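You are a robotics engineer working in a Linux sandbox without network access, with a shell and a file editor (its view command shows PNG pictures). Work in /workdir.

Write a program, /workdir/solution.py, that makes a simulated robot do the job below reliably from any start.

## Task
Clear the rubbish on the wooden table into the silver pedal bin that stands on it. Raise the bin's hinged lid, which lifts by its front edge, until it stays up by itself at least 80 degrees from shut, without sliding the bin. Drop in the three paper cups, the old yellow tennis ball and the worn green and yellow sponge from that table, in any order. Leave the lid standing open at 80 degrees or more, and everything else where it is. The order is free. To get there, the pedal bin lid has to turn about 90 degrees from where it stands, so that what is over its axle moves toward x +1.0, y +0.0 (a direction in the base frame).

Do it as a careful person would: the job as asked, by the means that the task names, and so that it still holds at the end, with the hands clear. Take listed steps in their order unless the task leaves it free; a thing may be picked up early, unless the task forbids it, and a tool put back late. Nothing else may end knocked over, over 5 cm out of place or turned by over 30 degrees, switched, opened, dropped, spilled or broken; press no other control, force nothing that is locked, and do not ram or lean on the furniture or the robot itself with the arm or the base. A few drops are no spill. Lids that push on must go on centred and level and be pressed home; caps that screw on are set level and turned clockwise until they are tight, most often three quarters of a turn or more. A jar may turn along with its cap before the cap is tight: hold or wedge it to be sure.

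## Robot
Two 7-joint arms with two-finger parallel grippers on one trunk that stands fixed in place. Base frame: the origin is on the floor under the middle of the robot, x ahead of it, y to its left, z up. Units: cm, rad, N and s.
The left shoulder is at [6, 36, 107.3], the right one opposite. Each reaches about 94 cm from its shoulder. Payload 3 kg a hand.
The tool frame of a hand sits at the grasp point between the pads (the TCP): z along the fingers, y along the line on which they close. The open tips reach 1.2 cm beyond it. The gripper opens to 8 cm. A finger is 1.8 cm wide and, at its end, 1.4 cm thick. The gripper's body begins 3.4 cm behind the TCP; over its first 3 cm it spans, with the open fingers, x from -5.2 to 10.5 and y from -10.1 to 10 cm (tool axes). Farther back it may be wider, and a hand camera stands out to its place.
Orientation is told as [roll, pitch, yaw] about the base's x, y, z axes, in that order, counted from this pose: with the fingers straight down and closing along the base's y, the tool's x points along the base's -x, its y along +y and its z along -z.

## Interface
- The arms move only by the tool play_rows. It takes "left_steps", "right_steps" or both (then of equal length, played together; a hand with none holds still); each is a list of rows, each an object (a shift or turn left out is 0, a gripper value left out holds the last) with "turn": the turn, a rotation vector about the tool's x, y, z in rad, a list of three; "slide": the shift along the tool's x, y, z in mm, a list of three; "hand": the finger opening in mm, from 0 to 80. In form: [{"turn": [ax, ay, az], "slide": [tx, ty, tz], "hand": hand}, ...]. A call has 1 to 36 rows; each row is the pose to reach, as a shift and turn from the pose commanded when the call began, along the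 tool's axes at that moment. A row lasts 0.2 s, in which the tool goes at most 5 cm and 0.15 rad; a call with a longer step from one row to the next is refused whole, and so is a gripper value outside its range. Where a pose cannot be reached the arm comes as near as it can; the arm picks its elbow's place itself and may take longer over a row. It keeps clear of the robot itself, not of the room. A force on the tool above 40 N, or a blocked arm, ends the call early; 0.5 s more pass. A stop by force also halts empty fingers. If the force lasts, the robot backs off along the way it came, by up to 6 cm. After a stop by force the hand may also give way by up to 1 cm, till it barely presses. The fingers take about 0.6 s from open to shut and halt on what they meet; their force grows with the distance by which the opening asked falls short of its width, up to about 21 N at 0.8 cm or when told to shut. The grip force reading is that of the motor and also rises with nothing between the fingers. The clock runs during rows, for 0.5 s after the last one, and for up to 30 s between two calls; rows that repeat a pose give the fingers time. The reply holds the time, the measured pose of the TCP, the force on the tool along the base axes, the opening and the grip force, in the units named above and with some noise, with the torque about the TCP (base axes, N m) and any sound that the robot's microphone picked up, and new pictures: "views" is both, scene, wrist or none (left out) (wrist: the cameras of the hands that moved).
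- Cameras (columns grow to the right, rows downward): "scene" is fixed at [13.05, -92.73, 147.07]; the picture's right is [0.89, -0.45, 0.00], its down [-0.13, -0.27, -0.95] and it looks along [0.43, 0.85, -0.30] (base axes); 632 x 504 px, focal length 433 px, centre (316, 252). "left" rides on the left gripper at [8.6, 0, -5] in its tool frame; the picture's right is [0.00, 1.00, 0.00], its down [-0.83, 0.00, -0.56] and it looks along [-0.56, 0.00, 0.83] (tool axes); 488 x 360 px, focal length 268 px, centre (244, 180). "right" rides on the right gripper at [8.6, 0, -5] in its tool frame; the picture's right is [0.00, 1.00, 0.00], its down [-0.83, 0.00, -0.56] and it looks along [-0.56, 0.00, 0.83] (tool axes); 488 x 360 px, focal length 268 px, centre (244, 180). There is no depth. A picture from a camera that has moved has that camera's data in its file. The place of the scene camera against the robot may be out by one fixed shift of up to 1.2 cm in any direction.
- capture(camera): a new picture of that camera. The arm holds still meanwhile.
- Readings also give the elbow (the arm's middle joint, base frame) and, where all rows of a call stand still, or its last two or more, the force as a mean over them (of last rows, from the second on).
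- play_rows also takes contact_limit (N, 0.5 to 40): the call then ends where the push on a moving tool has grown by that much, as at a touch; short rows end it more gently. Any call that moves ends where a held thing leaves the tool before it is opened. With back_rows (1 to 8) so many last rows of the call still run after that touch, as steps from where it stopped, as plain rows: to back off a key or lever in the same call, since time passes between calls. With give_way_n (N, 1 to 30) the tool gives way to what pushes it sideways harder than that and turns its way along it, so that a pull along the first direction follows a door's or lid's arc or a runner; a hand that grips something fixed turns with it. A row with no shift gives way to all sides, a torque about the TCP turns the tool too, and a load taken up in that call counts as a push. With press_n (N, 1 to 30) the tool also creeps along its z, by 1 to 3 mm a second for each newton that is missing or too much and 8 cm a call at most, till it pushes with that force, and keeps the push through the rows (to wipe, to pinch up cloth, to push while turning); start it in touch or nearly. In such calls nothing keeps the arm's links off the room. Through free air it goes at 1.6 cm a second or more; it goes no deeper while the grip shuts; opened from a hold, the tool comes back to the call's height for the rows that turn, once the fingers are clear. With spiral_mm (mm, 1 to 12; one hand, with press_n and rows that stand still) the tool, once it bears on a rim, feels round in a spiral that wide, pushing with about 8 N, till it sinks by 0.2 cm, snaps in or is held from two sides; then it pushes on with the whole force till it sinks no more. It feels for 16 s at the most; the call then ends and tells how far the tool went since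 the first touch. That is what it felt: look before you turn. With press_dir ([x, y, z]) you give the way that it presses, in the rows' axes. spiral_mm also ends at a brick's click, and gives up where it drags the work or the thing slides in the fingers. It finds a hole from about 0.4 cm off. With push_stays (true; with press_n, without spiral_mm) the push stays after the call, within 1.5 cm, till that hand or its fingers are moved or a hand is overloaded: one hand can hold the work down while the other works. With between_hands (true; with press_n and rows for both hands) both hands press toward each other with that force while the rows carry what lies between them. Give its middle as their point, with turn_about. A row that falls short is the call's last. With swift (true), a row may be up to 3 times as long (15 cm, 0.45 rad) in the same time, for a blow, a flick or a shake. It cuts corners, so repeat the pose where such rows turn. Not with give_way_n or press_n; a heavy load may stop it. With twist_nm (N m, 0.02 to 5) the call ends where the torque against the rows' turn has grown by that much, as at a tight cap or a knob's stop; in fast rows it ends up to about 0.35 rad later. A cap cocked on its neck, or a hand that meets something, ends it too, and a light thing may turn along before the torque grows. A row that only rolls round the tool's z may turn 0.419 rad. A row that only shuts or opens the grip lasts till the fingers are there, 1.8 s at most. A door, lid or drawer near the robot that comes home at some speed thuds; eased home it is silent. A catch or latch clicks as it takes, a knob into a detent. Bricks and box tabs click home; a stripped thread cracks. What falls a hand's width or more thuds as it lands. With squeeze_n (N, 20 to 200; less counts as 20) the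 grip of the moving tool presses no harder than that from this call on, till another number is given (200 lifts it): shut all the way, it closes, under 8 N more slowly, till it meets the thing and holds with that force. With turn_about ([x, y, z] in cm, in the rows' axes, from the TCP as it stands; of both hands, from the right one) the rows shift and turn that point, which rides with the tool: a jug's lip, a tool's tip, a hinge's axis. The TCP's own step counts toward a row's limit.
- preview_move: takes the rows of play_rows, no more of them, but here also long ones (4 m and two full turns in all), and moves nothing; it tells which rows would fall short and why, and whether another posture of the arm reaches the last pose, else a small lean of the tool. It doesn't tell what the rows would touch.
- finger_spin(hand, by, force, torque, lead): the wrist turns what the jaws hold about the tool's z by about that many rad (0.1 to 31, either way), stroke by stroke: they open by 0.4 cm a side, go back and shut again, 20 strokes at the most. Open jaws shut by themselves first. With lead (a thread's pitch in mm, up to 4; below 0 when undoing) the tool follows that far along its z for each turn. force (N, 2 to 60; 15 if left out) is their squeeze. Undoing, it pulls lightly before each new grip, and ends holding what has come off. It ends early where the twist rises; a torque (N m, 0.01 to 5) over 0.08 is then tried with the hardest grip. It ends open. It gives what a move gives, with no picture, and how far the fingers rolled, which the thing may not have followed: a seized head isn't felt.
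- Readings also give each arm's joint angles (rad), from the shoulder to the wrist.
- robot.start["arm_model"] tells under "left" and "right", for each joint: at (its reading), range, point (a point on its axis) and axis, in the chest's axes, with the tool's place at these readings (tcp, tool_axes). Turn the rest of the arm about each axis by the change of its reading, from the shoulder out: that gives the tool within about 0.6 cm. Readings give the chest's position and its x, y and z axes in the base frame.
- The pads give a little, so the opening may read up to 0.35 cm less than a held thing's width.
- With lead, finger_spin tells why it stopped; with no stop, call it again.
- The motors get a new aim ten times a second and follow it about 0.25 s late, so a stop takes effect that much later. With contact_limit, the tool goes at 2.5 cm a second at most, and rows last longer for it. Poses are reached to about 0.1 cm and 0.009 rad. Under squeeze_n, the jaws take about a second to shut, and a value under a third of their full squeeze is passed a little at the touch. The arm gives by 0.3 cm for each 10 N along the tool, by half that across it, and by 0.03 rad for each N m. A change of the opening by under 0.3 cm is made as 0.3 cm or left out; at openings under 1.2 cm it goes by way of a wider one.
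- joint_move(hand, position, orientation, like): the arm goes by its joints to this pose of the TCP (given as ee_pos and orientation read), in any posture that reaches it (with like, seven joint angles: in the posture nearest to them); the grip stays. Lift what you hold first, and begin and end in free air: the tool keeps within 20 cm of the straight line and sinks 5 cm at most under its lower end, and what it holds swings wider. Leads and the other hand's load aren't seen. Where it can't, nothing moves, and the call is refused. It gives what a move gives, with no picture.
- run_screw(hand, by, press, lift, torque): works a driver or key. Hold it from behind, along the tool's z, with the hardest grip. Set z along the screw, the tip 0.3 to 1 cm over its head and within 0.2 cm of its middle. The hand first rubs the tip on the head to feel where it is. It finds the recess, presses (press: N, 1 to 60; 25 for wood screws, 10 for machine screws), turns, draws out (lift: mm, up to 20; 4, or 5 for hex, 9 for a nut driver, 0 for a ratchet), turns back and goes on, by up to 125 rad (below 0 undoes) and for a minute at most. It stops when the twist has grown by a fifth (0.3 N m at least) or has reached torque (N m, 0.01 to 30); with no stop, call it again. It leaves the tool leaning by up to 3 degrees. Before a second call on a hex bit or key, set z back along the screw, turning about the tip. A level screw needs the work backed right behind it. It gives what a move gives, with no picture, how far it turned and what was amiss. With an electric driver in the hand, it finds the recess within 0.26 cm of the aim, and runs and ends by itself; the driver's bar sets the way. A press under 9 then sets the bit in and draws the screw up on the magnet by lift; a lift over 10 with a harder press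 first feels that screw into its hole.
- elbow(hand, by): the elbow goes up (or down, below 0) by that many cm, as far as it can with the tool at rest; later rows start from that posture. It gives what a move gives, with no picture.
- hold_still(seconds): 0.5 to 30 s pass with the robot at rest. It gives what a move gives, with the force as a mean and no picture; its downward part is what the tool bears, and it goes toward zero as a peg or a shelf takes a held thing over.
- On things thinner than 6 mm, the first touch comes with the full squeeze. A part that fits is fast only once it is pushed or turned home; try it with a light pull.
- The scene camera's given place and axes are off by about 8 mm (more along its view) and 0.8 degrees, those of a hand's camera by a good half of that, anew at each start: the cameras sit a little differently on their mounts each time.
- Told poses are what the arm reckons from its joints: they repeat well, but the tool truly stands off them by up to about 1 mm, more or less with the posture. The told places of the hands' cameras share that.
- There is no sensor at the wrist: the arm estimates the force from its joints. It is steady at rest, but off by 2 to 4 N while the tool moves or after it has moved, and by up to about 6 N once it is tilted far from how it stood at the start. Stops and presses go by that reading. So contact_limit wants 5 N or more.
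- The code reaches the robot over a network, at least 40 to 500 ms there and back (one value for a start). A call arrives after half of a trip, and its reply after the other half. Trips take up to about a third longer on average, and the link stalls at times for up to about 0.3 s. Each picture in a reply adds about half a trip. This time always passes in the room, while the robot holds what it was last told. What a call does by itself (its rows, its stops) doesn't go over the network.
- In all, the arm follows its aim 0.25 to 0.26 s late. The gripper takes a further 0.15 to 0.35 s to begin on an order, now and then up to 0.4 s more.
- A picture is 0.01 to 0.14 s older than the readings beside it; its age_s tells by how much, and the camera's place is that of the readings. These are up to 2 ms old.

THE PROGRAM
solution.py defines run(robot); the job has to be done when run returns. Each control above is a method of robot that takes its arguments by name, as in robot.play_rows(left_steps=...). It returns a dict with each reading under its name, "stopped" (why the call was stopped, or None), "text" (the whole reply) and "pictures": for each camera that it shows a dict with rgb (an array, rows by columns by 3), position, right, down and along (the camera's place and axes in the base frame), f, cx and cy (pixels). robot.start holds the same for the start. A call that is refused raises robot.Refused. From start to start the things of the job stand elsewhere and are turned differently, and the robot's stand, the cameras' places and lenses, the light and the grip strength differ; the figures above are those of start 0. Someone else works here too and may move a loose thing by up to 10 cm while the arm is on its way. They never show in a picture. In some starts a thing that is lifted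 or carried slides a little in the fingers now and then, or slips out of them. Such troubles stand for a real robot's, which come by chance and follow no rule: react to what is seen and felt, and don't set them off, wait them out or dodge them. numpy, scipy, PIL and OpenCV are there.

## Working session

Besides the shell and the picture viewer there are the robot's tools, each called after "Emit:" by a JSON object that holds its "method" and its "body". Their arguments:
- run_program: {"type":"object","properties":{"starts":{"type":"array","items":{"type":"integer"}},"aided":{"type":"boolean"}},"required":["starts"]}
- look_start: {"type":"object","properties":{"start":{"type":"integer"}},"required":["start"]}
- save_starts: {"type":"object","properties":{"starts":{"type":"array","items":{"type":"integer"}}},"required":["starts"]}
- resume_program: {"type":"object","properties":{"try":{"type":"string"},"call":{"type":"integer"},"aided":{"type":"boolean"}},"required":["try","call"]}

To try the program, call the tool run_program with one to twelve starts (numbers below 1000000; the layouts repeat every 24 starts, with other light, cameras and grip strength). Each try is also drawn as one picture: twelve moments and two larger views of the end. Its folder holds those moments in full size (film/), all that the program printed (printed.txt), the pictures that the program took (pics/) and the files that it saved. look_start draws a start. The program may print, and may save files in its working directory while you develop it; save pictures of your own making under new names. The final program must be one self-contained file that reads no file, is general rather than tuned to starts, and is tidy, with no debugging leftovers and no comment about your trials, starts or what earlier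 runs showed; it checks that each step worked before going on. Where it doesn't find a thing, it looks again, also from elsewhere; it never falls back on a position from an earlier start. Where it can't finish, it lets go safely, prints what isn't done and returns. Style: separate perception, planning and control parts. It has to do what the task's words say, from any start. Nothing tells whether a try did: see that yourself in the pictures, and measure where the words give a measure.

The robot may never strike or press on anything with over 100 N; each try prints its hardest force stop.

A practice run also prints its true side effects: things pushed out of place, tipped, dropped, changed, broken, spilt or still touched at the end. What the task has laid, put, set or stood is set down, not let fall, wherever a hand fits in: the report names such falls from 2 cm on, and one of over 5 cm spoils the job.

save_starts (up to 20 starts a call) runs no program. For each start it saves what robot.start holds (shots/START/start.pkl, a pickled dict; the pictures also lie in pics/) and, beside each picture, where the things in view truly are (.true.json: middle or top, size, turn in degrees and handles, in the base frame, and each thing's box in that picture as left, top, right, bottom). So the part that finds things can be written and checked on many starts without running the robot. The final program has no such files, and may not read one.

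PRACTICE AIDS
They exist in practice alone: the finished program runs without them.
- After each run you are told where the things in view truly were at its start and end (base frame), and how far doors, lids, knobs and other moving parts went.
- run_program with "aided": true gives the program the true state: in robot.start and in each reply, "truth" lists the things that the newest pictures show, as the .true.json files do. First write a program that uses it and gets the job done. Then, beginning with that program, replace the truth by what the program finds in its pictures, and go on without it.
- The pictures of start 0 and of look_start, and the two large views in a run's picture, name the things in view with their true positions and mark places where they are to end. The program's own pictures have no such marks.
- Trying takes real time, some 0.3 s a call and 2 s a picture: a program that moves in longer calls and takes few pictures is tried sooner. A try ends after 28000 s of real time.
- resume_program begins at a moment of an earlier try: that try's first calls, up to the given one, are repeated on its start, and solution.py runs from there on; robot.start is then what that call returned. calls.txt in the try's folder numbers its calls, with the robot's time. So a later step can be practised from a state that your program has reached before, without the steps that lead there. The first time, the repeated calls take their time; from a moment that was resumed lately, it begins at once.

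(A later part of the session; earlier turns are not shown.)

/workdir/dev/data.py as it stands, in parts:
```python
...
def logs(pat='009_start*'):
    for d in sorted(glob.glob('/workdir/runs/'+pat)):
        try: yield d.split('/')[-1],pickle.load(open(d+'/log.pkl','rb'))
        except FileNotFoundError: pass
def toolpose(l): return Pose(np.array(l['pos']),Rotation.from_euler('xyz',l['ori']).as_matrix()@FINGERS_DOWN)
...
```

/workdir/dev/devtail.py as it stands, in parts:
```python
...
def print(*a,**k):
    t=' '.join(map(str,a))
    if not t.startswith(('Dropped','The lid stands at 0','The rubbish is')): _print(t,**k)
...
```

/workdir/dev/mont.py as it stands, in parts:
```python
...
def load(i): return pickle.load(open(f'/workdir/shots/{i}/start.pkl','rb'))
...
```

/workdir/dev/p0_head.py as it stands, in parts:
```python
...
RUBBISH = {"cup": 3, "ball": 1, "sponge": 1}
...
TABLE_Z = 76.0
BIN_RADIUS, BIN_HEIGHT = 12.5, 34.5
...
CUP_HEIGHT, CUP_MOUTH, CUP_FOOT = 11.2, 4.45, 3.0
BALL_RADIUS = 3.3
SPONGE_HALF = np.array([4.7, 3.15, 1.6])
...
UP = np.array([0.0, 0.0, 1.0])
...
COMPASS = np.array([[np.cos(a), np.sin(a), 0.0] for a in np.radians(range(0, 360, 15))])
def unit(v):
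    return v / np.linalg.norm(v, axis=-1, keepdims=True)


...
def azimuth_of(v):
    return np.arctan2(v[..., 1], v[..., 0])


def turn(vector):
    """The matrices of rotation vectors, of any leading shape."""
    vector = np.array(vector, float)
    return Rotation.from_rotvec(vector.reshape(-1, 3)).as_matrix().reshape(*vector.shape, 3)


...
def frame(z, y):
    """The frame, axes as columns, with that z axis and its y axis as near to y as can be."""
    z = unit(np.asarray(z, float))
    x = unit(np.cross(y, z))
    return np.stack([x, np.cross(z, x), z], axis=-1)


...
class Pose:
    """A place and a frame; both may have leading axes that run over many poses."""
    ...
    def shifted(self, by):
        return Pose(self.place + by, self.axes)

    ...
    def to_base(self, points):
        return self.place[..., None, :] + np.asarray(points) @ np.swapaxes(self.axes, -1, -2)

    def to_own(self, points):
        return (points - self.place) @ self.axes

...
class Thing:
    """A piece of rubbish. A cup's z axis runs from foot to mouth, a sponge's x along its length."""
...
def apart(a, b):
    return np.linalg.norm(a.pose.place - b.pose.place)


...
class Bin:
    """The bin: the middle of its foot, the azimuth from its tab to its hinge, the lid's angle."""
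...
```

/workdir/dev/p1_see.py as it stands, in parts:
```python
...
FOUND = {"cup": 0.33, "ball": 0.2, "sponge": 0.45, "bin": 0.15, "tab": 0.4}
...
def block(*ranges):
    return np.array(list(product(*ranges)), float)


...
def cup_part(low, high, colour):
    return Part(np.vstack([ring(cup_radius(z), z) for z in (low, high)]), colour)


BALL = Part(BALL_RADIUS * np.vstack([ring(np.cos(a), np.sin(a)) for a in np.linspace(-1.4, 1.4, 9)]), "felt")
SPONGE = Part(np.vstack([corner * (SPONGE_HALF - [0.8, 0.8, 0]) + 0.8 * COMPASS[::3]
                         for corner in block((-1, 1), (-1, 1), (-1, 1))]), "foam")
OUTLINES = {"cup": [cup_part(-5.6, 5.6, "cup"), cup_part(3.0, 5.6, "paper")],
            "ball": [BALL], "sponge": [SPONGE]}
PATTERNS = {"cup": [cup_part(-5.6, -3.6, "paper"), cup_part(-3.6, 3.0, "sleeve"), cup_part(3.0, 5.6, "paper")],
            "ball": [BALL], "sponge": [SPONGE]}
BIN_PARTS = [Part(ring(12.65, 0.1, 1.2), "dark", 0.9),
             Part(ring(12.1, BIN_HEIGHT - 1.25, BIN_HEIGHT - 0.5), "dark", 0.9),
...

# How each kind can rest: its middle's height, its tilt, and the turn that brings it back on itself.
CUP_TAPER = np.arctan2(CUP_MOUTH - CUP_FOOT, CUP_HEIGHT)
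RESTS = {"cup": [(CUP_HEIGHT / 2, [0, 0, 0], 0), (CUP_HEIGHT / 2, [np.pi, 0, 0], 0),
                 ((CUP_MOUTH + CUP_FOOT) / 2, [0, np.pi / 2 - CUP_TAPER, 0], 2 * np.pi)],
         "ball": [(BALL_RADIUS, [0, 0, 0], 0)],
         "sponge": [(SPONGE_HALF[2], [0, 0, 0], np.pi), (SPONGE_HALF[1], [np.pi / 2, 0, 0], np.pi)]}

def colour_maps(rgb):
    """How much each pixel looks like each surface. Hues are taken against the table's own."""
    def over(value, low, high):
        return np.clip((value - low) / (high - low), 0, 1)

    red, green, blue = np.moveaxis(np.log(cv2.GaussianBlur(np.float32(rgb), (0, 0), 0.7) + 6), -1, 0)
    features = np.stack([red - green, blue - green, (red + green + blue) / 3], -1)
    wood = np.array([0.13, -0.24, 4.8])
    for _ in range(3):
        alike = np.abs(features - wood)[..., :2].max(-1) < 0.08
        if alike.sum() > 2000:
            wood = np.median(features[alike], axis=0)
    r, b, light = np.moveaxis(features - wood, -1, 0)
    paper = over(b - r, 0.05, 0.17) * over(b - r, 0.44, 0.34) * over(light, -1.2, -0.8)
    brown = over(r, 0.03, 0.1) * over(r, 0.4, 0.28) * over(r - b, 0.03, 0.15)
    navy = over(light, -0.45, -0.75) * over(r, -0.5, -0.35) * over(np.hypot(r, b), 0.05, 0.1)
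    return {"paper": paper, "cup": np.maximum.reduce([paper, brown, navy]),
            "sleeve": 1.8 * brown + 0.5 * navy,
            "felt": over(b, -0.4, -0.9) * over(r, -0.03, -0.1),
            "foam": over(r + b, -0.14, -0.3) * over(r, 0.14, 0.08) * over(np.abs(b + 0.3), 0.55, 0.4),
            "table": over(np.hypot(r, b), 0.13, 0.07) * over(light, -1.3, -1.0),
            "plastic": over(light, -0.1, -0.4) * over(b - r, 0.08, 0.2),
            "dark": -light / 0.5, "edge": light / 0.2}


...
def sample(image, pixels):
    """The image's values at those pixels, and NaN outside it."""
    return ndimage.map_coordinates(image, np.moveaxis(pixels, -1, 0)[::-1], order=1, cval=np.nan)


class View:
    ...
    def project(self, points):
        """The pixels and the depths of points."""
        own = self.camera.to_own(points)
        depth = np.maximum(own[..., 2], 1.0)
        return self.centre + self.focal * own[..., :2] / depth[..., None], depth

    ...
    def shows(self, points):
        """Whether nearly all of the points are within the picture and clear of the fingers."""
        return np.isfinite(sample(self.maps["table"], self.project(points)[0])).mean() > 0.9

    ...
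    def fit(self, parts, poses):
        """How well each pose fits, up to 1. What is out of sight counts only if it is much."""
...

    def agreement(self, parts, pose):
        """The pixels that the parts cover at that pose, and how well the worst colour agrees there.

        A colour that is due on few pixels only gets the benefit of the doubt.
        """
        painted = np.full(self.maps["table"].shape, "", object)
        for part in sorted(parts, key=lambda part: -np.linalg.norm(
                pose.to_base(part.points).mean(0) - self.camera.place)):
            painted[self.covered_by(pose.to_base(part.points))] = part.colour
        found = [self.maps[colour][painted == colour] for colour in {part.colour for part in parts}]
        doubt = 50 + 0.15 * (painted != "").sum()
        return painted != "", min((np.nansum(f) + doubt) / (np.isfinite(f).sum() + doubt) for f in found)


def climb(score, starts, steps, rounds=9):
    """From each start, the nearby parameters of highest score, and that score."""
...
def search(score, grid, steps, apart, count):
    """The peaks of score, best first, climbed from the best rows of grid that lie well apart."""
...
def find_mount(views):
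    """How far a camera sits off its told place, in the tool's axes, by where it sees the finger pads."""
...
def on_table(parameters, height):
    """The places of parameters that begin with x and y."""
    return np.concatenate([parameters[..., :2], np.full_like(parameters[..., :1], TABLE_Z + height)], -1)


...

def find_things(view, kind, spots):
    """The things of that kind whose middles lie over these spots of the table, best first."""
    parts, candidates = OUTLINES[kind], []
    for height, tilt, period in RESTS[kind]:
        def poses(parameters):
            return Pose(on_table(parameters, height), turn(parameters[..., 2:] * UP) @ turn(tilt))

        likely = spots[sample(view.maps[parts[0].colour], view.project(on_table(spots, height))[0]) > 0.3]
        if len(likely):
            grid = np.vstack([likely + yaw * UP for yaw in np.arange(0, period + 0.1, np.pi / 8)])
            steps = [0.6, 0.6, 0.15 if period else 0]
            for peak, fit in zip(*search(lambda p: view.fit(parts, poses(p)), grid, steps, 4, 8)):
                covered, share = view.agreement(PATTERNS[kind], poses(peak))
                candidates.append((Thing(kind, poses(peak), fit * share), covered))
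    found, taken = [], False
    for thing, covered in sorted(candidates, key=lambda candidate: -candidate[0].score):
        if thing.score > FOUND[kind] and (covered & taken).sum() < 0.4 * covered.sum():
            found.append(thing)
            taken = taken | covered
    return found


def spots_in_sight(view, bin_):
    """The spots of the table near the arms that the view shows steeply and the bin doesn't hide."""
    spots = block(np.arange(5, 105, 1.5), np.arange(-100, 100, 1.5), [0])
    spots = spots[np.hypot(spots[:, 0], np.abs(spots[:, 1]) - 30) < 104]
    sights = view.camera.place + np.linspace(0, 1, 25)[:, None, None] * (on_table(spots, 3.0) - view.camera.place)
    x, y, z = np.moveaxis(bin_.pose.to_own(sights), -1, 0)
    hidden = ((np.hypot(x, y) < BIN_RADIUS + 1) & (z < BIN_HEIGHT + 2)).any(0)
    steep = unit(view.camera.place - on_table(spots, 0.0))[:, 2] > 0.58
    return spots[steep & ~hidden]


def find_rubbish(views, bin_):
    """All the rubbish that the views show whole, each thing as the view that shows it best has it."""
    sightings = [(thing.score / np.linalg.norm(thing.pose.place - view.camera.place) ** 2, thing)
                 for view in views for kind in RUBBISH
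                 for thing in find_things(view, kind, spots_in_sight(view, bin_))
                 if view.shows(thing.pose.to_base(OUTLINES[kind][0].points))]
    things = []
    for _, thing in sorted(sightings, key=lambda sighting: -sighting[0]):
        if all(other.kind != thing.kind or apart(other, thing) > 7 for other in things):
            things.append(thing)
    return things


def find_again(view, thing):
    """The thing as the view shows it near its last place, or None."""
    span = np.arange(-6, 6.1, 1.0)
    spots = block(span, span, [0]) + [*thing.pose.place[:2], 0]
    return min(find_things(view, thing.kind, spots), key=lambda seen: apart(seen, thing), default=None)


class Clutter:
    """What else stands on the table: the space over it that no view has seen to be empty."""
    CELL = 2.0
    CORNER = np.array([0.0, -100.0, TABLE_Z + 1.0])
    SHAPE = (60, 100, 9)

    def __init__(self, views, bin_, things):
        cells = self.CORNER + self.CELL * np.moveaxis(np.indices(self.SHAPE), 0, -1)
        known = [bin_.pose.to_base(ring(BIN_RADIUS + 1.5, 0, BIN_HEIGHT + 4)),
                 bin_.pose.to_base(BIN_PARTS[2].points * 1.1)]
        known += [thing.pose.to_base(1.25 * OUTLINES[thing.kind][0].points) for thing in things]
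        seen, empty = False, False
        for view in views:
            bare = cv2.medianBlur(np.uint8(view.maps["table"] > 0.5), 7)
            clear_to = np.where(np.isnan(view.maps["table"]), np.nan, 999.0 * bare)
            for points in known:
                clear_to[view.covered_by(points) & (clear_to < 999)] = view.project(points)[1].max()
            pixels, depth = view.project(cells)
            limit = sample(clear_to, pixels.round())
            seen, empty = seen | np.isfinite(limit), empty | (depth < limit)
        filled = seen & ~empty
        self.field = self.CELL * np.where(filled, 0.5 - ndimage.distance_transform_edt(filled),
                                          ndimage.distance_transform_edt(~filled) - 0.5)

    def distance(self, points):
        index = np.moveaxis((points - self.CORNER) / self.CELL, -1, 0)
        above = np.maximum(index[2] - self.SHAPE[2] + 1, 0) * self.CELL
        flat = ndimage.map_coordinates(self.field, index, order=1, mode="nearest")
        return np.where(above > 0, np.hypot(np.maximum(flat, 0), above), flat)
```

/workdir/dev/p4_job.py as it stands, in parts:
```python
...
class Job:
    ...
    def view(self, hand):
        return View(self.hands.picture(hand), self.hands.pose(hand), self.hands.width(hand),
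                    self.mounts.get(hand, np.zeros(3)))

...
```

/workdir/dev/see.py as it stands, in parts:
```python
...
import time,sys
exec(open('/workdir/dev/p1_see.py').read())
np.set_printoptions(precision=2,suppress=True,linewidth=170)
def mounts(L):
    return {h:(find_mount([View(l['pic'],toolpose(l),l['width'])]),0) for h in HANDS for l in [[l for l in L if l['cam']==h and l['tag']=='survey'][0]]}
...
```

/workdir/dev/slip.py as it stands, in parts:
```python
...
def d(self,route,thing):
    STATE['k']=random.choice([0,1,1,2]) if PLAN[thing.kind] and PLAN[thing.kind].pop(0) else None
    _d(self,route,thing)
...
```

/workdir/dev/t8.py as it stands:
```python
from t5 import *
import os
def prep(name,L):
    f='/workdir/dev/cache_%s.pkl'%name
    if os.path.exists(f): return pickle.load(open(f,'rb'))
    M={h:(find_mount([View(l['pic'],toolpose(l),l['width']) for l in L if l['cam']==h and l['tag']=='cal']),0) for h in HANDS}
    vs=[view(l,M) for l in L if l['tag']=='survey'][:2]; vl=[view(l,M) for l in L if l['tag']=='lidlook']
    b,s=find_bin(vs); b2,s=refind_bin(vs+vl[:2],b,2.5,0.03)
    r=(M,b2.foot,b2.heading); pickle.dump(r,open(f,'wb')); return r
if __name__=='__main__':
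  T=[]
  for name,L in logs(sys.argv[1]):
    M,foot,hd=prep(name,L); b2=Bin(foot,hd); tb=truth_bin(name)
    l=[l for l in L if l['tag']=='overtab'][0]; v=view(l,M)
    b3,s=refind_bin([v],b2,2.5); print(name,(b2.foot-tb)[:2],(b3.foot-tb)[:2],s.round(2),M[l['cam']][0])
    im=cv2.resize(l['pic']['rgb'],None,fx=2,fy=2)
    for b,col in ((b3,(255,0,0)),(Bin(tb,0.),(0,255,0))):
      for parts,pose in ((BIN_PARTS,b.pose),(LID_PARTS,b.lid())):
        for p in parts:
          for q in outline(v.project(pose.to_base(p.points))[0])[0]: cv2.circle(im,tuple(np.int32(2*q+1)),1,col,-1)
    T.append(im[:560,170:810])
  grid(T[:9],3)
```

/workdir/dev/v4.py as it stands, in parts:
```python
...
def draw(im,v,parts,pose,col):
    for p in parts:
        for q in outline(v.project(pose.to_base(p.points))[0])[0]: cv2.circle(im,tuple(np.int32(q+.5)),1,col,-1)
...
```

```bash
cd /workdir/dev; cp p1_see.py p1_v2.py; cp p2_plan.py p2_v2.py; cp p4_job.py p4_v2.py; cp p3_ctl.py p3_v2.py; python3 - <<'P'
s=open('p1_see.py').read()
s=s.replace('''OUTLINES = {"cup": [cup_part(-5.6, 5.6, "cup"), cup_part(3.0, 5.6, "paper")],
            "ball": [BALL], "sponge": [SPONGE]}
PATTERNS = {"cup": [cup_part(-5.6, -3.6, "paper"), cup_part(-3.6, 3.0, "sleeve"), cup_part(3.0, 5.6, "paper")],
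            "ball": [BALL], "sponge": [SPONGE]}
''','''CUP_ENDS = [cup_part(-5.6, -3.6, "paper"), cup_part(3.0, 5.6, "paper")]
WHOLE = {"cup": cup_part(-5.6, 5.6, "cup"), "ball": BALL, "sponge": SPONGE}
PATTERNS = {"cup": [*CUP_ENDS, cup_part(-3.6, 3.0, "sleeve")], "ball": [BALL], "sponge": [SPONGE]}
''')
s=s.replace('''    def agreement(self, parts, pose):''','''    def fit_of(self, kind, poses):
        """How well a piece of rubbish fits: as a whole and, a cup, at whichever end shows better."""
        whole = self.fit([WHOLE[kind]], poses)
        if kind != "cup":
            return whole
        return (whole + np.maximum(*(self.fit([end], poses) for end in CUP_ENDS))) / 2

    def agreement(self, parts, pose):''')
a=s.index('def find_things'); b=s.index('def spots_in_sight')
s=s[:a]+'''def resting_poses(view, kind, spots):
    """The poses of good fit in which a thing of that kind rests with its middle over these spots."""
    found = []
    for height, tilt, period in RESTS[kind]:
        def poses(parameters):
            return Pose(on_table(parameters, height), turn(parameters[..., 2:] * UP) @ turn(tilt))

        likely = spots[sample(view.maps[WHOLE[kind].colour], view.project(on_table(spots, height))[0]) > 0.3]
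        if len(likely):
            grid = np.vstack([likely + yaw * UP for yaw in np.arange(0, period + 0.1, np.pi / 8)])
            steps = [0.6, 0.6, 0.15 if period else 0]
            found += map(poses, search(lambda p: view.fit_of(kind, poses(p)), grid, steps, 4, 8)[0])
    return found


def leaning_pose(view, kind, pose):
    """The pose of best fit near this one, for a thing that leans on another or lies on top of it."""
    sight = frame(view.camera.place - pose.place, view.camera.axes[:, 1])

    def poses(parameters):
        free = Pose(pose.place + parameters[..., :2] @ sight.T[:2], pose.axes @ turn(parameters[..., 3:]))
        rise = TABLE_Z + np.abs(parameters[..., 2]) - free.to_base(WHOLE[kind].points)[..., 2].min(-1)
        return free.shifted(rise[..., None] * sight[:, 2] / sight[2, 2])

    turns = {"cup": [0.2, 0.2, 0], "ball": [0, 0, 0], "sponge": [0.15] * 3}[kind]
    starts = np.unique([[0, 0, 0, *(3 * way * turns)] for way in (0 * UP, *COMPASS[::6])], axis=0)
    peaks, scores = climb(lambda p: view.fit_of(kind, poses(p)) - 0.01 * np.abs(p[..., 2]), starts,
                          [0.7, 0.7, 2.0, *turns])
    return poses(peaks[scores.argmax()])


def distinct(view, kind, poses, least):
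    """The things at those of the poses that score so well and don't hide a better one, best first."""
    rated = []
    for pose, weight in poses:
        covered, share = view.agreement(PATTERNS[kind], pose)
        rated.append((Thing(kind, pose, weight * share * view.fit_of(kind, pose)), covered))
    things, taken = [], False
    for thing, covered in sorted(rated, key=lambda pair: -pair[0].score):
        if thing.score > least and (covered & taken).sum() < 0.4 * covered.sum():
            things.append(thing)
            taken = taken | covered
    return things


def find_things(view, kind, spots):
    """The things of that kind over these spots of the table. Leaning is taken to be the less likely."""
    resting = distinct(view, kind, [(pose, 1.0) for pose in resting_poses(view, kind, spots)], FOUND[kind] / 2)
    poses = [(thing.pose, 1.0) for thing in resting]
    poses += [(leaning_pose(view, kind, thing.pose), 0.8) for thing in resting if thing.score < 0.7]
    return distinct(view, kind, poses, FOUND[kind])


'''+s[b:]
s=s.replace('OUTLINES[kind][0]','WHOLE[kind]').replace('OUTLINES[thing.kind][0]','WHOLE[thing.kind]')
open('p1_see.py','w').write(s)
P
cat > t12.py <<'P'
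# t12.py pat tags : per true thing, resting vs leaning fits; false finds
from t8 import *
KIND={'paper cup':'cup','tennis ball':'ball','sponge':'sponge'}
def rate(v,k,p): return float(v.agreement(PATTERNS[k],p)[1]*v.fit_of(k,p))
def work(a):
    name,tags=a
    name,L=next(logs(name)); M,foot,hd=prep(name,L); b=Bin(foot,hd); out=[]
    S=[l for l in L if l['tag'] in tags and l['truth'] is not None]
    if len(S)>14: S=S[:14] if 'look' in tags else S[2:6]+S[8:10]+S[-6:-4]
    for l in S:
        v=view(l,M); sp=spots_in_sight(v,b)
        tt=[(KIND[t['name']],np.array(t['centre']),t.get('tilt',0)) for t in l['truth'] if t['name'] in KIND]
        if l['tag']=='look':
            tp=toolpose(l); c=tp.place+10*tp.axes[:,2]; near=min(tt,key=lambda t:np.linalg.norm(t[1]-c),default=None)
            if near is None: continue
            span=np.arange(-6,6.1); sp=block(span,span,[0])+[*near[1][:2],0]
        for k in RUBBISH if l['tag']!='look' else [near[0]]:
            t0=time.time()
            for f in distinct(v,k,[(p,1.) for p in resting_poses(v,k,sp)],FOUND[k]/2):
                if l['tag']!='look' and not v.shows(f.pose.to_base(WHOLE[k].points)): continue
                t1=time.time(); p=leaning_pose(v,k,f.pose); s2=rate(v,k,p); dt=time.time()-t1
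                m=min([t for t in tt if t[0]==k],key=lambda t:np.linalg.norm(t[1]-f.pose.place),default=None)
                ok=m is not None and np.linalg.norm(m[1]-f.pose.place)<5
                tl=lambda p:np.degrees(np.arccos(np.clip(p.axes[2,2],-1,1)))
                out.append(dict(name=name,n=l['n'],k=k,ok=ok,s1=f.score,s2=s2,p1=f.pose.place,p2=p.place,t1=tl(f.pose),t2=tl(p),tp=m[1] if ok else None,tt=m[2] if ok else None,dt=dt,shows=v.shows(p.to_base(WHOLE[k].points))))
    return out
if __name__=='__main__':
    from multiprocessing import Pool
    names=[d.split('/')[-1] for p in sys.argv[1].split(',') for d in sorted(glob.glob('/workdir/runs/'+p)) if os.path.exists(d+'/log.pkl')]
    R=sum(Pool(2).map(work,[(n,sys.argv[2].split(',')) for n in names],1),[])
    pickle.dump(R,open('R_%s.pkl'%sys.argv[2],'wb')); print(len(R))
P
ls /workdir/runs; time OMP_NUM_THREADS=1 python3 t12.py '016_*,009_*' look
```

```text
002_start6
003_start6
004_start0
005_start6
006_start1
007_start0
007_start1
008_start1
009_start10
009_start2
009_start3
009_start4
009_start5
009_start7
009_start8
009_start9
010_start0
011_start1
011_start12
011_start13
011_start14
011_start15
011_start18
012_start1
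013_start1
014_start1
015_start1
015_start11
015_start16
015_start17
015_start18
015_start19
015_start37
015_start6
016_start26
016_start27
016_start28
016_start29
016_start31
016_start32multiprocessing.pool.RemoteTraceback: 
"""
Traceback (most recent call last):
  File "/workdir/dev/t12.py", line 7, in work
    name,L=next(logs(name)); M,foot,hd=prep(name,L); b=Bin(foot,hd); out=[]
                                       ~~~~^^^^^^^^
  File "/workdir/dev/t8.py", line 6, in prep
    M={h:(find_mount([View(l['pic'],toolpose(l),l['width']) for l in L if l['cam']==h and l['tag']=='cal']),0) for h in HANDS}
          ~~~~~~~~~~^^^^^^^^^^^^^^^^^^^^^^^^^^^^^^^^^^^^^^^^^^^^^^^^^^^^^^^^^^^^^^^^^^^^^^^^^^^^^^^^^^^^^^^
  File "<string>", line 199, in find_mount
  File "<string>", line 179, in search
ValueError: zero-dimensional arrays cannot be concatenated
"""

The above exception was the direct cause of the following exception:

Traceback (most recent call last):
  File "/workdir/dev/t12.py", line 30, in <module>
    R=sum(Pool(2).map(work,[(n,sys.argv[2].split(',')) for n in names],1),[])
          ~~~~~~~~~~~^^^^^^^^^^^^^^^^^^^^^^^^^^^^^^^^^^^^^^^^^^^^^^^^^^^^
ValueError: zero-dimensional arrays cannot be concatenated

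real	1m46.460s
user	3m6.568s
sys	0m12.439s
```

```bash
cd /workdir/dev; python3 - <<'P'
s=open('t8.py').read()
s=s.replace("    M={h:(find_mount(","    M=mounts(L) if not any(l['tag']=='cal' for l in L) else {h:(find_mount(")
open('t8.py','w').write(s)
P
cat > t13.py <<'P'
import pickle,sys,numpy as np
np.set_printoptions(precision=2,suppress=True,linewidth=170)
R=pickle.load(open('R_%s.pkl'%sys.argv[1],'rb'))
print('dt',np.mean([r['dt'] for r in R]).round(2))
for k in ('cup','ball','sponge'):
    T=[r for r in R if r['k']==k and r['ok']]; F=[r for r in R if r['k']==k and not r['ok']]
    if T:
        N=[r for r in T if abs(r['t1']-(r['tt'] or 0))<10]
        q=lambda x:np.percentile(x,[0,5,50,95,100])
        print(k,len(T),len(N),'s1',q([r['s1'] for r in N]),'s2/s1',q([r['s2']/r['s1'] for r in N]))
        print('    e1',q([np.linalg.norm(r['p1']-r['tp']) for r in N]),'e2',q([np.linalg.norm(r['p2']-r['tp']) for r in N]),'tilt2 err',q([abs(r['t2']-(r['tt'] or 0)) for r in N]))
        for r in T:
            if not any(r is x for x in N) or r['s2']/r['s1']>1.2: print('      ',r['name'],r['n'],'s %.2f %.2f'%(r['s1'],r['s2']),'tilt %.0f %.0f true'%(r['t1'],r['t2']),r['tt'],'e',r['p1']-r['tp'],r['p2']-r['tp'])
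    if F:
        print('   false',len(F),*[(r['name'][4:],r['n'],round(r['s1'],2),round(r['s2'],2),r['p1'][:2].round().tolist()) for r in sorted(F,key=lambda r:-max(r['s1'],.8*r['s2']))[:8]])
P
time OMP_NUM_THREADS=1 python3 t12.py '016_*,009_*' look; python3 t13.py look
```

```text
130
dt 1.1
cup 86 82 s1 [0.49 0.55 0.75 0.85 0.92] s2/s1 [1.   1.01 1.05 1.17 1.3 ]
    e1 [0.   0.05 0.17 0.35 0.54] e2 [0.07 0.17 0.35 0.66 2.2 ] tilt2 err [ 0.    0.35  1.88  5.55 20.89]
       016_start27 76 s 0.34 0.31 tilt 180 142 true 0 e [-0.91 -0.39  0.  ] [-3.09 -3.87  3.61]
       016_start27 96 s 0.49 0.62 tilt 83 87 true 83 e [-0.05 -0.05  0.12] [-0.23  0.18  0.55]
       016_start27 96 s 0.23 0.36 tilt 180 163 true 0 e [ 0.84 -0.89  0.  ] [0.65 0.16 1.06]
       016_start27 106 s 0.68 0.83 tilt 0 7 true 0 e [-0.12  0.33  0.  ] [0.28 0.32 0.31]
       016_start31 94 s 0.55 0.69 tilt 0 28 true 39 e [-0.04 -3.59 -0.6 ] [ 0.64 -1.39  0.15]
       016_start31 94 s 0.20 0.73 tilt 83 50 true 39 e [ 1.91  3.12 -2.48] [0.22 0.28 0.99]
       009_start4 52 s 0.69 0.89 tilt 0 5 true 0 e [0.15 0.1  0.  ] [0.16 0.11 0.38]
ball 18 18 s1 [0.79 0.8  0.84 0.9  0.9 ] s2/s1 [0.99 1.   1.   1.01 1.02]
    e1 [0.06 0.08 0.21 0.32 0.38] e2 [0.06 0.08 0.22 0.34 0.38] tilt2 err [0. 0. 0. 0. 0.]
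sponge 26 26 s1 [0.95 0.95 0.97 0.99 0.99] s2/s1 [0.99 0.99 1.   1.01 1.01]
    e1 [0.02 0.08 0.21 0.38 0.41] e2 [0.08 0.14 0.26 0.48 0.54] tilt2 err [0.17 0.41 1.61 3.2  3.27]
real	2m8.936s
user	3m48.504s
sys	0m15.830s
```

```bash
cd /workdir/dev; cat > v7.py <<'P'
from t8 import *
# v7.py run:n,n  -> fits of all finds
T=[]
for a in sys.argv[1:]:
    s,ns=a.split(':'); name,L=next(logs(s)); M,foot,hd=prep(name,L); b=Bin(foot,hd)
    for n in ns.split(','):
        l=[l for l in L if l['n']==int(n)][0]; v=view(l,M); im=l['pic']['rgb'].copy()
        sp=spots_in_sight(v,b)
        for k in RUBBISH:
          for f in find_things(v,k,sp):
            z=f.pose.axes[:,2]
            print(name,n,k,f.pose.place,'tilt',np.degrees(np.arccos(np.clip(z[2],-1,1))).round(),'az',np.degrees(azimuth_of(z)).round(),round(f.score,2))
            draw(im,v,PATTERNS[k],f.pose,(255,0,0))
        if l['truth']: print('   truth',[(t['name'][-4:],t['centre'],t.get('tilt')) for t in l['truth'] if t['name'] in('paper cup','sponge','tennis ball') and t['centre'][2]<90 and np.linalg.norm(np.array(t['centre'][:2])-foot[:2])>12])
        T.append(im)
grid(T,3)
P
time python3 v7.py 016_start26:113,207 016_start31:89,90,94,179,189,198,207
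```

```text
016_start26 113 cup [46.59 14.9  79.72] tilt 83.0 az 78.0 0.74
   truth [(' cup', [51.0, -34.0, 81.6], 0), (' cup', [46.6, 15.2, 79.7], 82), (' cup', [84.0, -34.6, 81.6], 0), ('ball', [72.4, 7.6, 79.3], 0)]
016_start26 207 cup [46.65 14.96 80.04] tilt 86.0 az 77.0 0.6
   truth [(' cup', [46.6, 15.2, 79.7], 82)]
016_start31 89 cup [36.41  7.6  83.07] tilt 41.0 az -93.0 0.6
016_start31 89 ball [74.67 13.06 79.3 ] tilt 0.0 az 0.0 0.59
   truth [(' cup', [54.8, -27.4, 81.6], 0), (' cup', [37.0, 7.6, 82.2], 39), (' cup', [76.2, -28.5, 81.6], 0), ('ball', [75.1, 13.4, 79.3], 0), ('onge', [38.0, 2.4, 77.6], None)]
016_start31 90 cup [ 77.1  -28.39  81.6 ] tilt 0.0 az 0.0 0.72
016_start31 90 cup [ 55.66 -26.92  83.53] tilt 20.0 az -154.0 0.67
016_start31 90 cup [35.89  4.52 85.01] tilt 33.0 az -94.0 0.54
016_start31 90 cup [ 82.75 -67.24  82.3 ] tilt 34.0 az 159.0 0.42
016_start31 90 sponge [37.32  0.38 79.15] tilt 90.0 az -84.0 0.52
   truth [(' cup', [54.8, -27.4, 81.6], 0), (' cup', [37.0, 7.6, 82.2], 39), (' cup', [76.2, -28.5, 81.6], 0), ('ball', [75.1, 13.4, 79.3], 0), ('onge', [38.0, 2.4, 77.6], None)]
016_start31 94 cup [37.41  6.8  82.31] tilt 34.0 az -99.0 0.6
   truth [(' cup', [54.8, -27.4, 81.6], 0), (' cup', [37.0, 7.6, 82.2], 39), (' cup', [76.2, -28.5, 81.6], 0), ('ball', [75.1, 13.4, 79.3], 0), ('onge', [38.0, 2.4, 77.6], None)]
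016_start31 179 cup [36.85  7.8  81.86] tilt 53.0 az -96.0 0.34
   truth [(' cup', [37.0, 7.6, 82.2], 39), ('onge', [38.0, 2.4, 77.6], None)]
016_start31 189 cup [37.73  6.36 82.35] tilt 30.0 az -106.0 0.55
   truth [(' cup', [37.0, 7.6, 82.2], 39), ('onge', [38.0, 2.4, 77.6], None)]
   truth [(' cup', [37.0, 7.6, 82.2], 39), ('onge', [38.0, 2.4, 77.6], None)]
016_start31 207 cup [37.3   7.33 82.53] tilt 42.0 az -95.0 0.62
   truth [(' cup', [37.0, 7.6, 82.2], 39), ('onge', [38.0, 2.4, 77.6], None)]
real	0m37.592s
user	0m34.357s
sys	0m3.407s
```

View /workdir/dev/s.png

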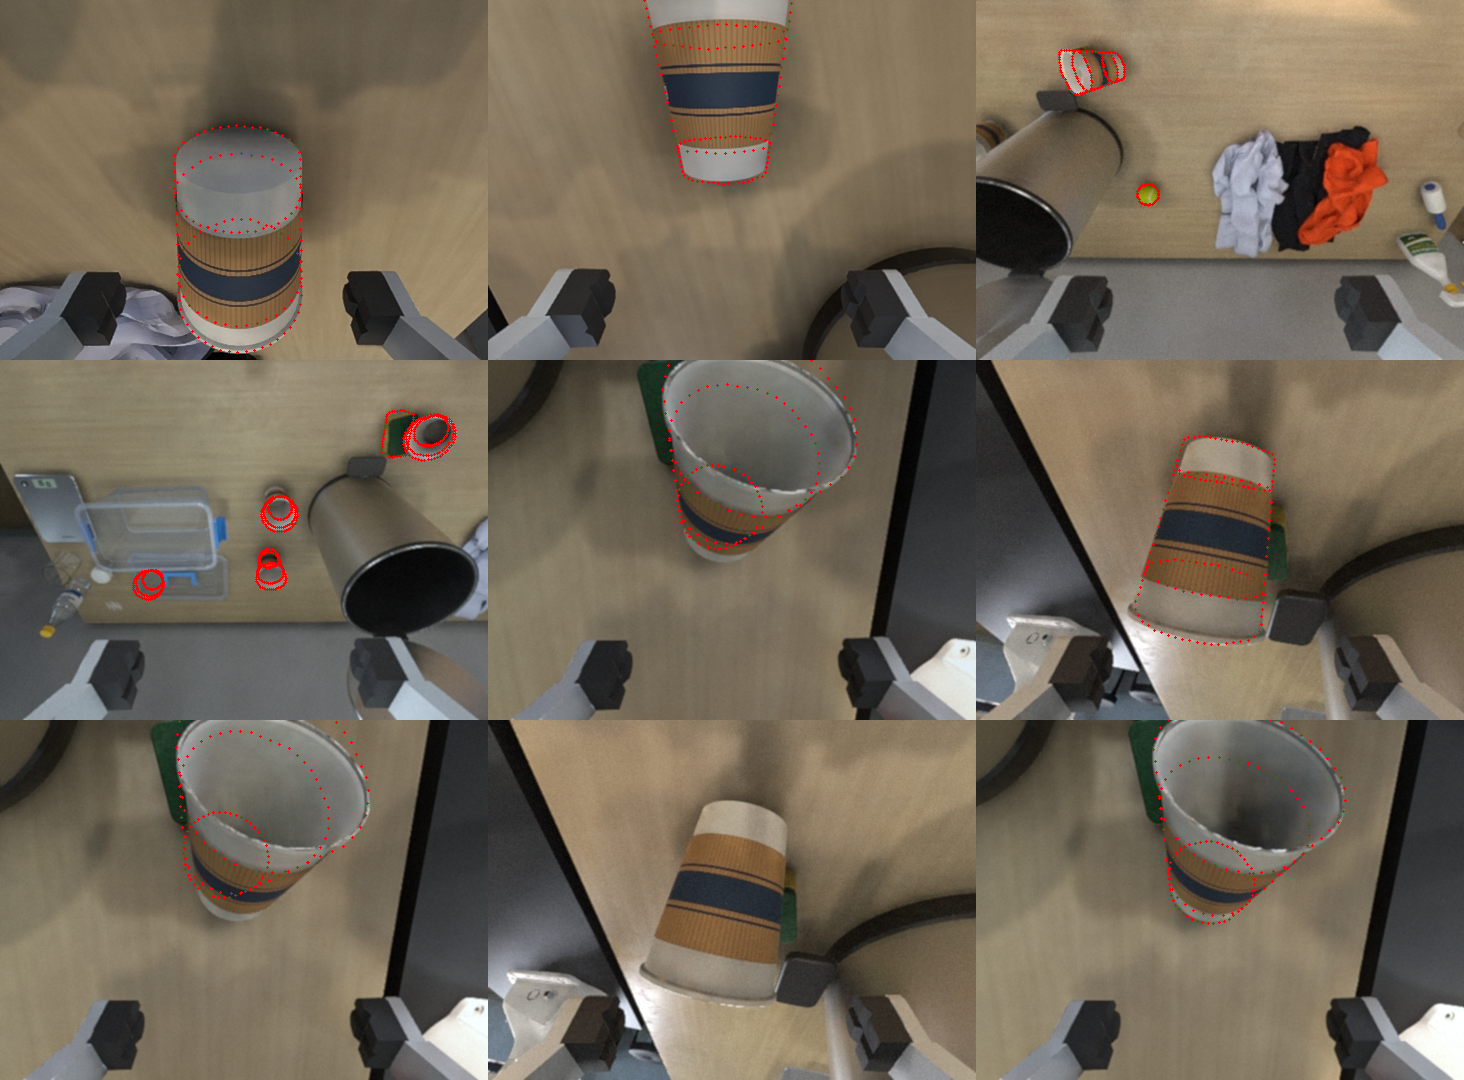

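```bash
cd /workdir/dev; python3 - <<'P'
s=open('p1_see.py').read()
a=s.index('def resting_poses'); b=s.index('def spots_in_sight')
s=s[:a]+'''def find_things(view, kind, spots, rests):
    """The things of that kind that rest in one of these ways over these spots of the table, best first."""
    candidates = []
    for height, axes, period in rests:
        def poses(parameters):
            return Pose(on_table(parameters, height), turn(parameters[..., 2:] * UP) @ axes)

        likely = spots[sample(view.maps[WHOLE[kind].colour], view.project(on_table(spots, height))[0]) > 0.3]
        if len(likely):
            grid = np.vstack([likely + yaw * UP for yaw in np.arange(0, period + 0.1, np.pi / 8)])
            steps = [0.6, 0.6, 0.15 if period else 0]
            for peak, fit in zip(*search(lambda p: view.fit_of(kind, poses(p)), grid, steps, 4, 8)):
                covered, share = view.agreement(PATTERNS[kind], poses(peak))
                candidates.append((Thing(kind, poses(peak), fit * share), covered))
    found, taken = [], False
    for thing, covered in sorted(candidates, key=lambda candidate: -candidate[0].score):
        if thing.score > FOUND[kind] and (covered & taken).sum() < 0.4 * covered.sum():
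            found.append(thing)
            taken = taken | covered
    return found


def is_hidden(view, bin_, points):
    """Whether the bin stands between the camera and each of the points."""
    sights = view.camera.place + np.multiply.outer(np.linspace(0, 1, 25), points - view.camera.place)
    x, y, z = np.moveaxis(bin_.pose.to_own(sights), -1, 0)
    return ((np.hypot(x, y) < BIN_RADIUS + 1) & (z < BIN_HEIGHT + 2)).any(0)


'''+s[b:]
a=s.index('    sights = view.camera.place + np.linspace(0, 1, 25)[:, None, None]'); b=s.index('def find_rubbish')
s=s[:a]+'''    steep = unit(view.camera.place - on_table(spots, 0.0))[:, 2] > 0.58
    return spots[steep & ~is_hidden(view, bin_, on_table(spots, 3.0))]


'''+s[b:]
s=s.replace("find_things(view, kind, spots_in_sight(view, bin_))","find_things(view, kind, spots_in_sight(view, bin_), RESTS[kind])")
a=s.index('def find_again'); b=s.index('class Clutter')
s=s[:a]+'''def find_leaning(views, bin_, thing):
    """The thing as it leans on another or lies on top of it, if the views agree much better on that."""
    kind, points = thing.kind, WHOLE[thing.kind].points
    views = [view for view in views
             if view.shows(thing.pose.to_base(points)) and not is_hidden(view, bin_, thing.pose.place)]

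    def poses(parameters):
        axes = thing.pose.axes @ turn(parameters[..., 3:])
        height = np.abs(parameters[..., 2]) - (axes[..., 2, :] @ points.T).min(-1)
        return Pose(on_table(parameters, 0.0) + height[..., None] * UP, axes)

    def score(parameters):
        return np.mean([view.fit_of(kind, poses(parameters)) for view in views], axis=0)

    if len(views) < 2:
        return thing
    turns = {"cup": [0.2, 0.2, 0], "ball": [0, 0, 0], "sponge": [0.15] * 3}[kind]
    start = np.array([[*thing.pose.place[:2], 0, 0, 0, 0]])
    resting = climb(score, start, [0.6, 0.6, 0, 0, 0, 0])[1][0]
    starts = np.unique(start + np.array([[0, 0, 0, *(3 * way * turns)] for way in (0 * UP, *COMPASS[::6])]), axis=0)
    peaks, scores = climb(score, starts, [1.5, 1.5, 1.5, *turns], rounds=10)
    print('   lean',kind,len(views),thing.pose.place,resting.round(2),scores.round(2),poses(peaks[scores.argmax()]).place,np.degrees(np.arccos(poses(peaks[scores.argmax()]).axes[2,2])).round()) #DBG
    return Thing(kind, poses(peaks[scores.argmax()]), scores.max()) if scores.max() > resting + 0.15 else thing


def find_again(view, thing):
    """The thing as the view shows it near its last place, resting as it did or otherwise; or None."""
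    span = np.arange(-6, 6.1, 1.0)
    spots = block(span, span, [0]) + [*thing.pose.place[:2], 0]
    rests = RESTS[thing.kind] + [(thing.pose.place[2] - TABLE_Z, thing.pose.axes, 0)]
    return min(find_things(view, thing.kind, spots, rests), key=lambda seen: apart(seen, thing), default=None)


'''+s[b:]
a=s.index('# How each kind can rest'); b=s.index('def colour_maps')
s=s[:a]+'''# How each kind can rest: its middle's height, its axes, and the turn that brings it back on itself.
CUP_TAPER = np.arctan2(CUP_MOUTH - CUP_FOOT, CUP_HEIGHT)
RESTS = {"cup": [(CUP_HEIGHT / 2, np.eye(3), 0), (CUP_HEIGHT / 2, turn([np.pi, 0, 0]), 0),
                 ((CUP_MOUTH + CUP_FOOT) / 2, turn([0, np.pi / 2 - CUP_TAPER, 0]), 2 * np.pi)],
         "ball": [(BALL_RADIUS, np.eye(3), 0)],
         "sponge": [(SPONGE_HALF[2], np.eye(3), np.pi), (SPONGE_HALF[1], turn([np.pi / 2, 0, 0]), np.pi)]}


'''+s[b:]
open('p1_see.py','w').write(s)
P
cat > t14.py <<'P'
from t8 import *
for a in sys.argv[1:]:
    s,n=a.split(':'); name,L=next(logs(s)); M,foot,hd=prep(name,L); b=Bin(foot,hd)
    S=[l for l in L if l['n']>=int(n)][:8]; print(name,[(l['n'],l['tag']) for l in S])
    vs=[view(l,M) for l in S]; t0=time.time(); th=find_rubbish(vs,b); print('t',time.time()-t0)
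    for t in th:
        t0=time.time(); r=find_leaning(vs,b,t); print(t.kind,t.pose.place,round(t.score,2),'->',r.pose.place,r.pose.axes[:,2],round(time.time()-t0,1))
P
python3 t14.py 016_start31:213 016_start26:242; grep -l . /workdir/runs/*/log.pkl >/dev/null; python3 - <<'P'
import pickle,glob
for f in sorted(glob.glob('/workdir/runs/*/log.pkl')):
    L=pickle.load(open(f,'rb')); w=[l['n'] for l in L if l['tag']=='wide']
    if w: print(f,w[::6])
P
```

```text
016_start31 [(213, 'survey'), (214, 'survey'), (216, 'wide'), (218, 'wide'), (220, 'wide'), (223, 'wide'), (225, 'wide'), (227, 'wide')]
t 21.31847357749939
   lean cup 4 [ 53.09 -46.78  81.6 ] 0.27 [0.35 0.31 0.36 0.32 0.28] [ 52.96 -48.42  84.77] 10.0
cup [ 53.09 -46.78  81.6 ] 0.41 -> [ 53.09 -46.78  81.6 ] [0. 0. 1.] 6.7
   lean sponge 6 [38.3   1.1  79.15] 0.35 [0.35 0.39 0.39 0.39 0.39] [37.89  0.17 79.41] 101.0
sponge [38.3   1.1  79.15] 0.54 -> [38.3   1.1  79.15] [ 0.22 -0.98  0.  ] 10.2
   lean cup 6 [36.89  4.53 81.6 ] 0.31 [0.42 0.46 0.49 0.5  0.48] [36.34  6.91 83.12] 148.0
cup [36.89  4.53 81.6 ] 0.42 -> [36.34  6.91 83.12] [ 0.26  0.46 -0.85] 7.3
016_start26 [(242, 'survey'), (243, 'survey'), (245, 'wide'), (247, 'wide'), (249, 'wide'), (253, 'wide'), (255, 'wide'), (257, 'wide')]
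t 13.94170331954956
   lean cup 6 [47.   14.74 79.72] 0.78 [0.79 0.79 0.79 0.79 0.78] [46.64 14.93 79.85] 83.0
cup [47.   14.74 79.72] 0.79 -> [47.   14.74 79.72] [0.26 0.96 0.13] 6.9Traceback (most recent call last):
  File "<stdin>", line 3, in <module>
TypeError: tuple indices must be integers or slices, not str
```

```bash
cd /workdir/dev; cat > v8.py <<'P'
from t8 import *
name,L=next(logs('016_start31')); M,foot,hd=prep(name,L); b=Bin(foot,hd)
S=[l for l in L if l['n']>=213][:8]; T=[]
p=Pose(np.array([37.0,7.6,82.2]),turn(np.radians(-95)*UP)@turn([0,np.radians(39),0]))
ph=Pose(np.array([53.09,-46.78,81.6]),np.eye(3))
for l in S:
    v=view(l,M); im=l['pic']['rgb'].copy()
    print(l['n'],v.shows(p.to_base(WHOLE['cup'].points)),is_hidden(v,b,p.place),[v.fit([q],p).round(2) for q in [WHOLE['cup']]+CUP_ENDS], 'phantom',[v.fit([q],ph).round(2) for q in [WHOLE['cup']]+CUP_ENDS],round(v.agreement(PATTERNS['cup'],ph)[1],2))
    draw(im,v,[WHOLE['cup']],p,(255,0,0)); draw(im,v,[WHOLE['cup']],ph,(0,0,255)); T.append(im)
grid(T,3)
P
python3 v8.py
```

```text
213 True False [np.float64(0.48), np.float64(0.21), np.float64(0.52)] phantom [np.float64(0.0), np.float64(0.0), np.float64(0.0)] 1.0
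214 True False [np.float64(0.67), np.float64(-0.03), np.float64(0.67)] phantom [np.float64(0.08), np.float64(0.08), np.float64(0.13)] 0.58
216 True False [np.float64(0.64), np.float64(0.25), np.float64(0.6)] phantom [np.float64(0.01), np.float64(0.04), np.float64(0.0)] 0.24
218 False False [np.float64(0.0), np.float64(0.0), np.float64(0.0)] phantom [np.float64(0.0), np.float64(0.0), np.float64(0.0)] 1.0
220 True False [np.float64(0.55), np.float64(0.42), np.float64(0.62)] phantom [np.float64(0.13), np.float64(-0.08), np.float64(0.21)] 0.4
223 True False [np.float64(0.71), np.float64(0.04), np.float64(0.69)] phantom [np.float64(0.14), np.float64(0.09), np.float64(0.24)] 0.67
225 False False [np.float64(0.0), np.float64(0.0), np.float64(0.0)] phantom [np.float64(0.08), np.float64(0.04), np.float64(0.14)] 0.66
227 True False [np.float64(0.65), np.float64(0.22), np.float64(0.7)] phantom [np.float64(0.43), np.float64(0.16), np.float64(0.44)] 0.93
```

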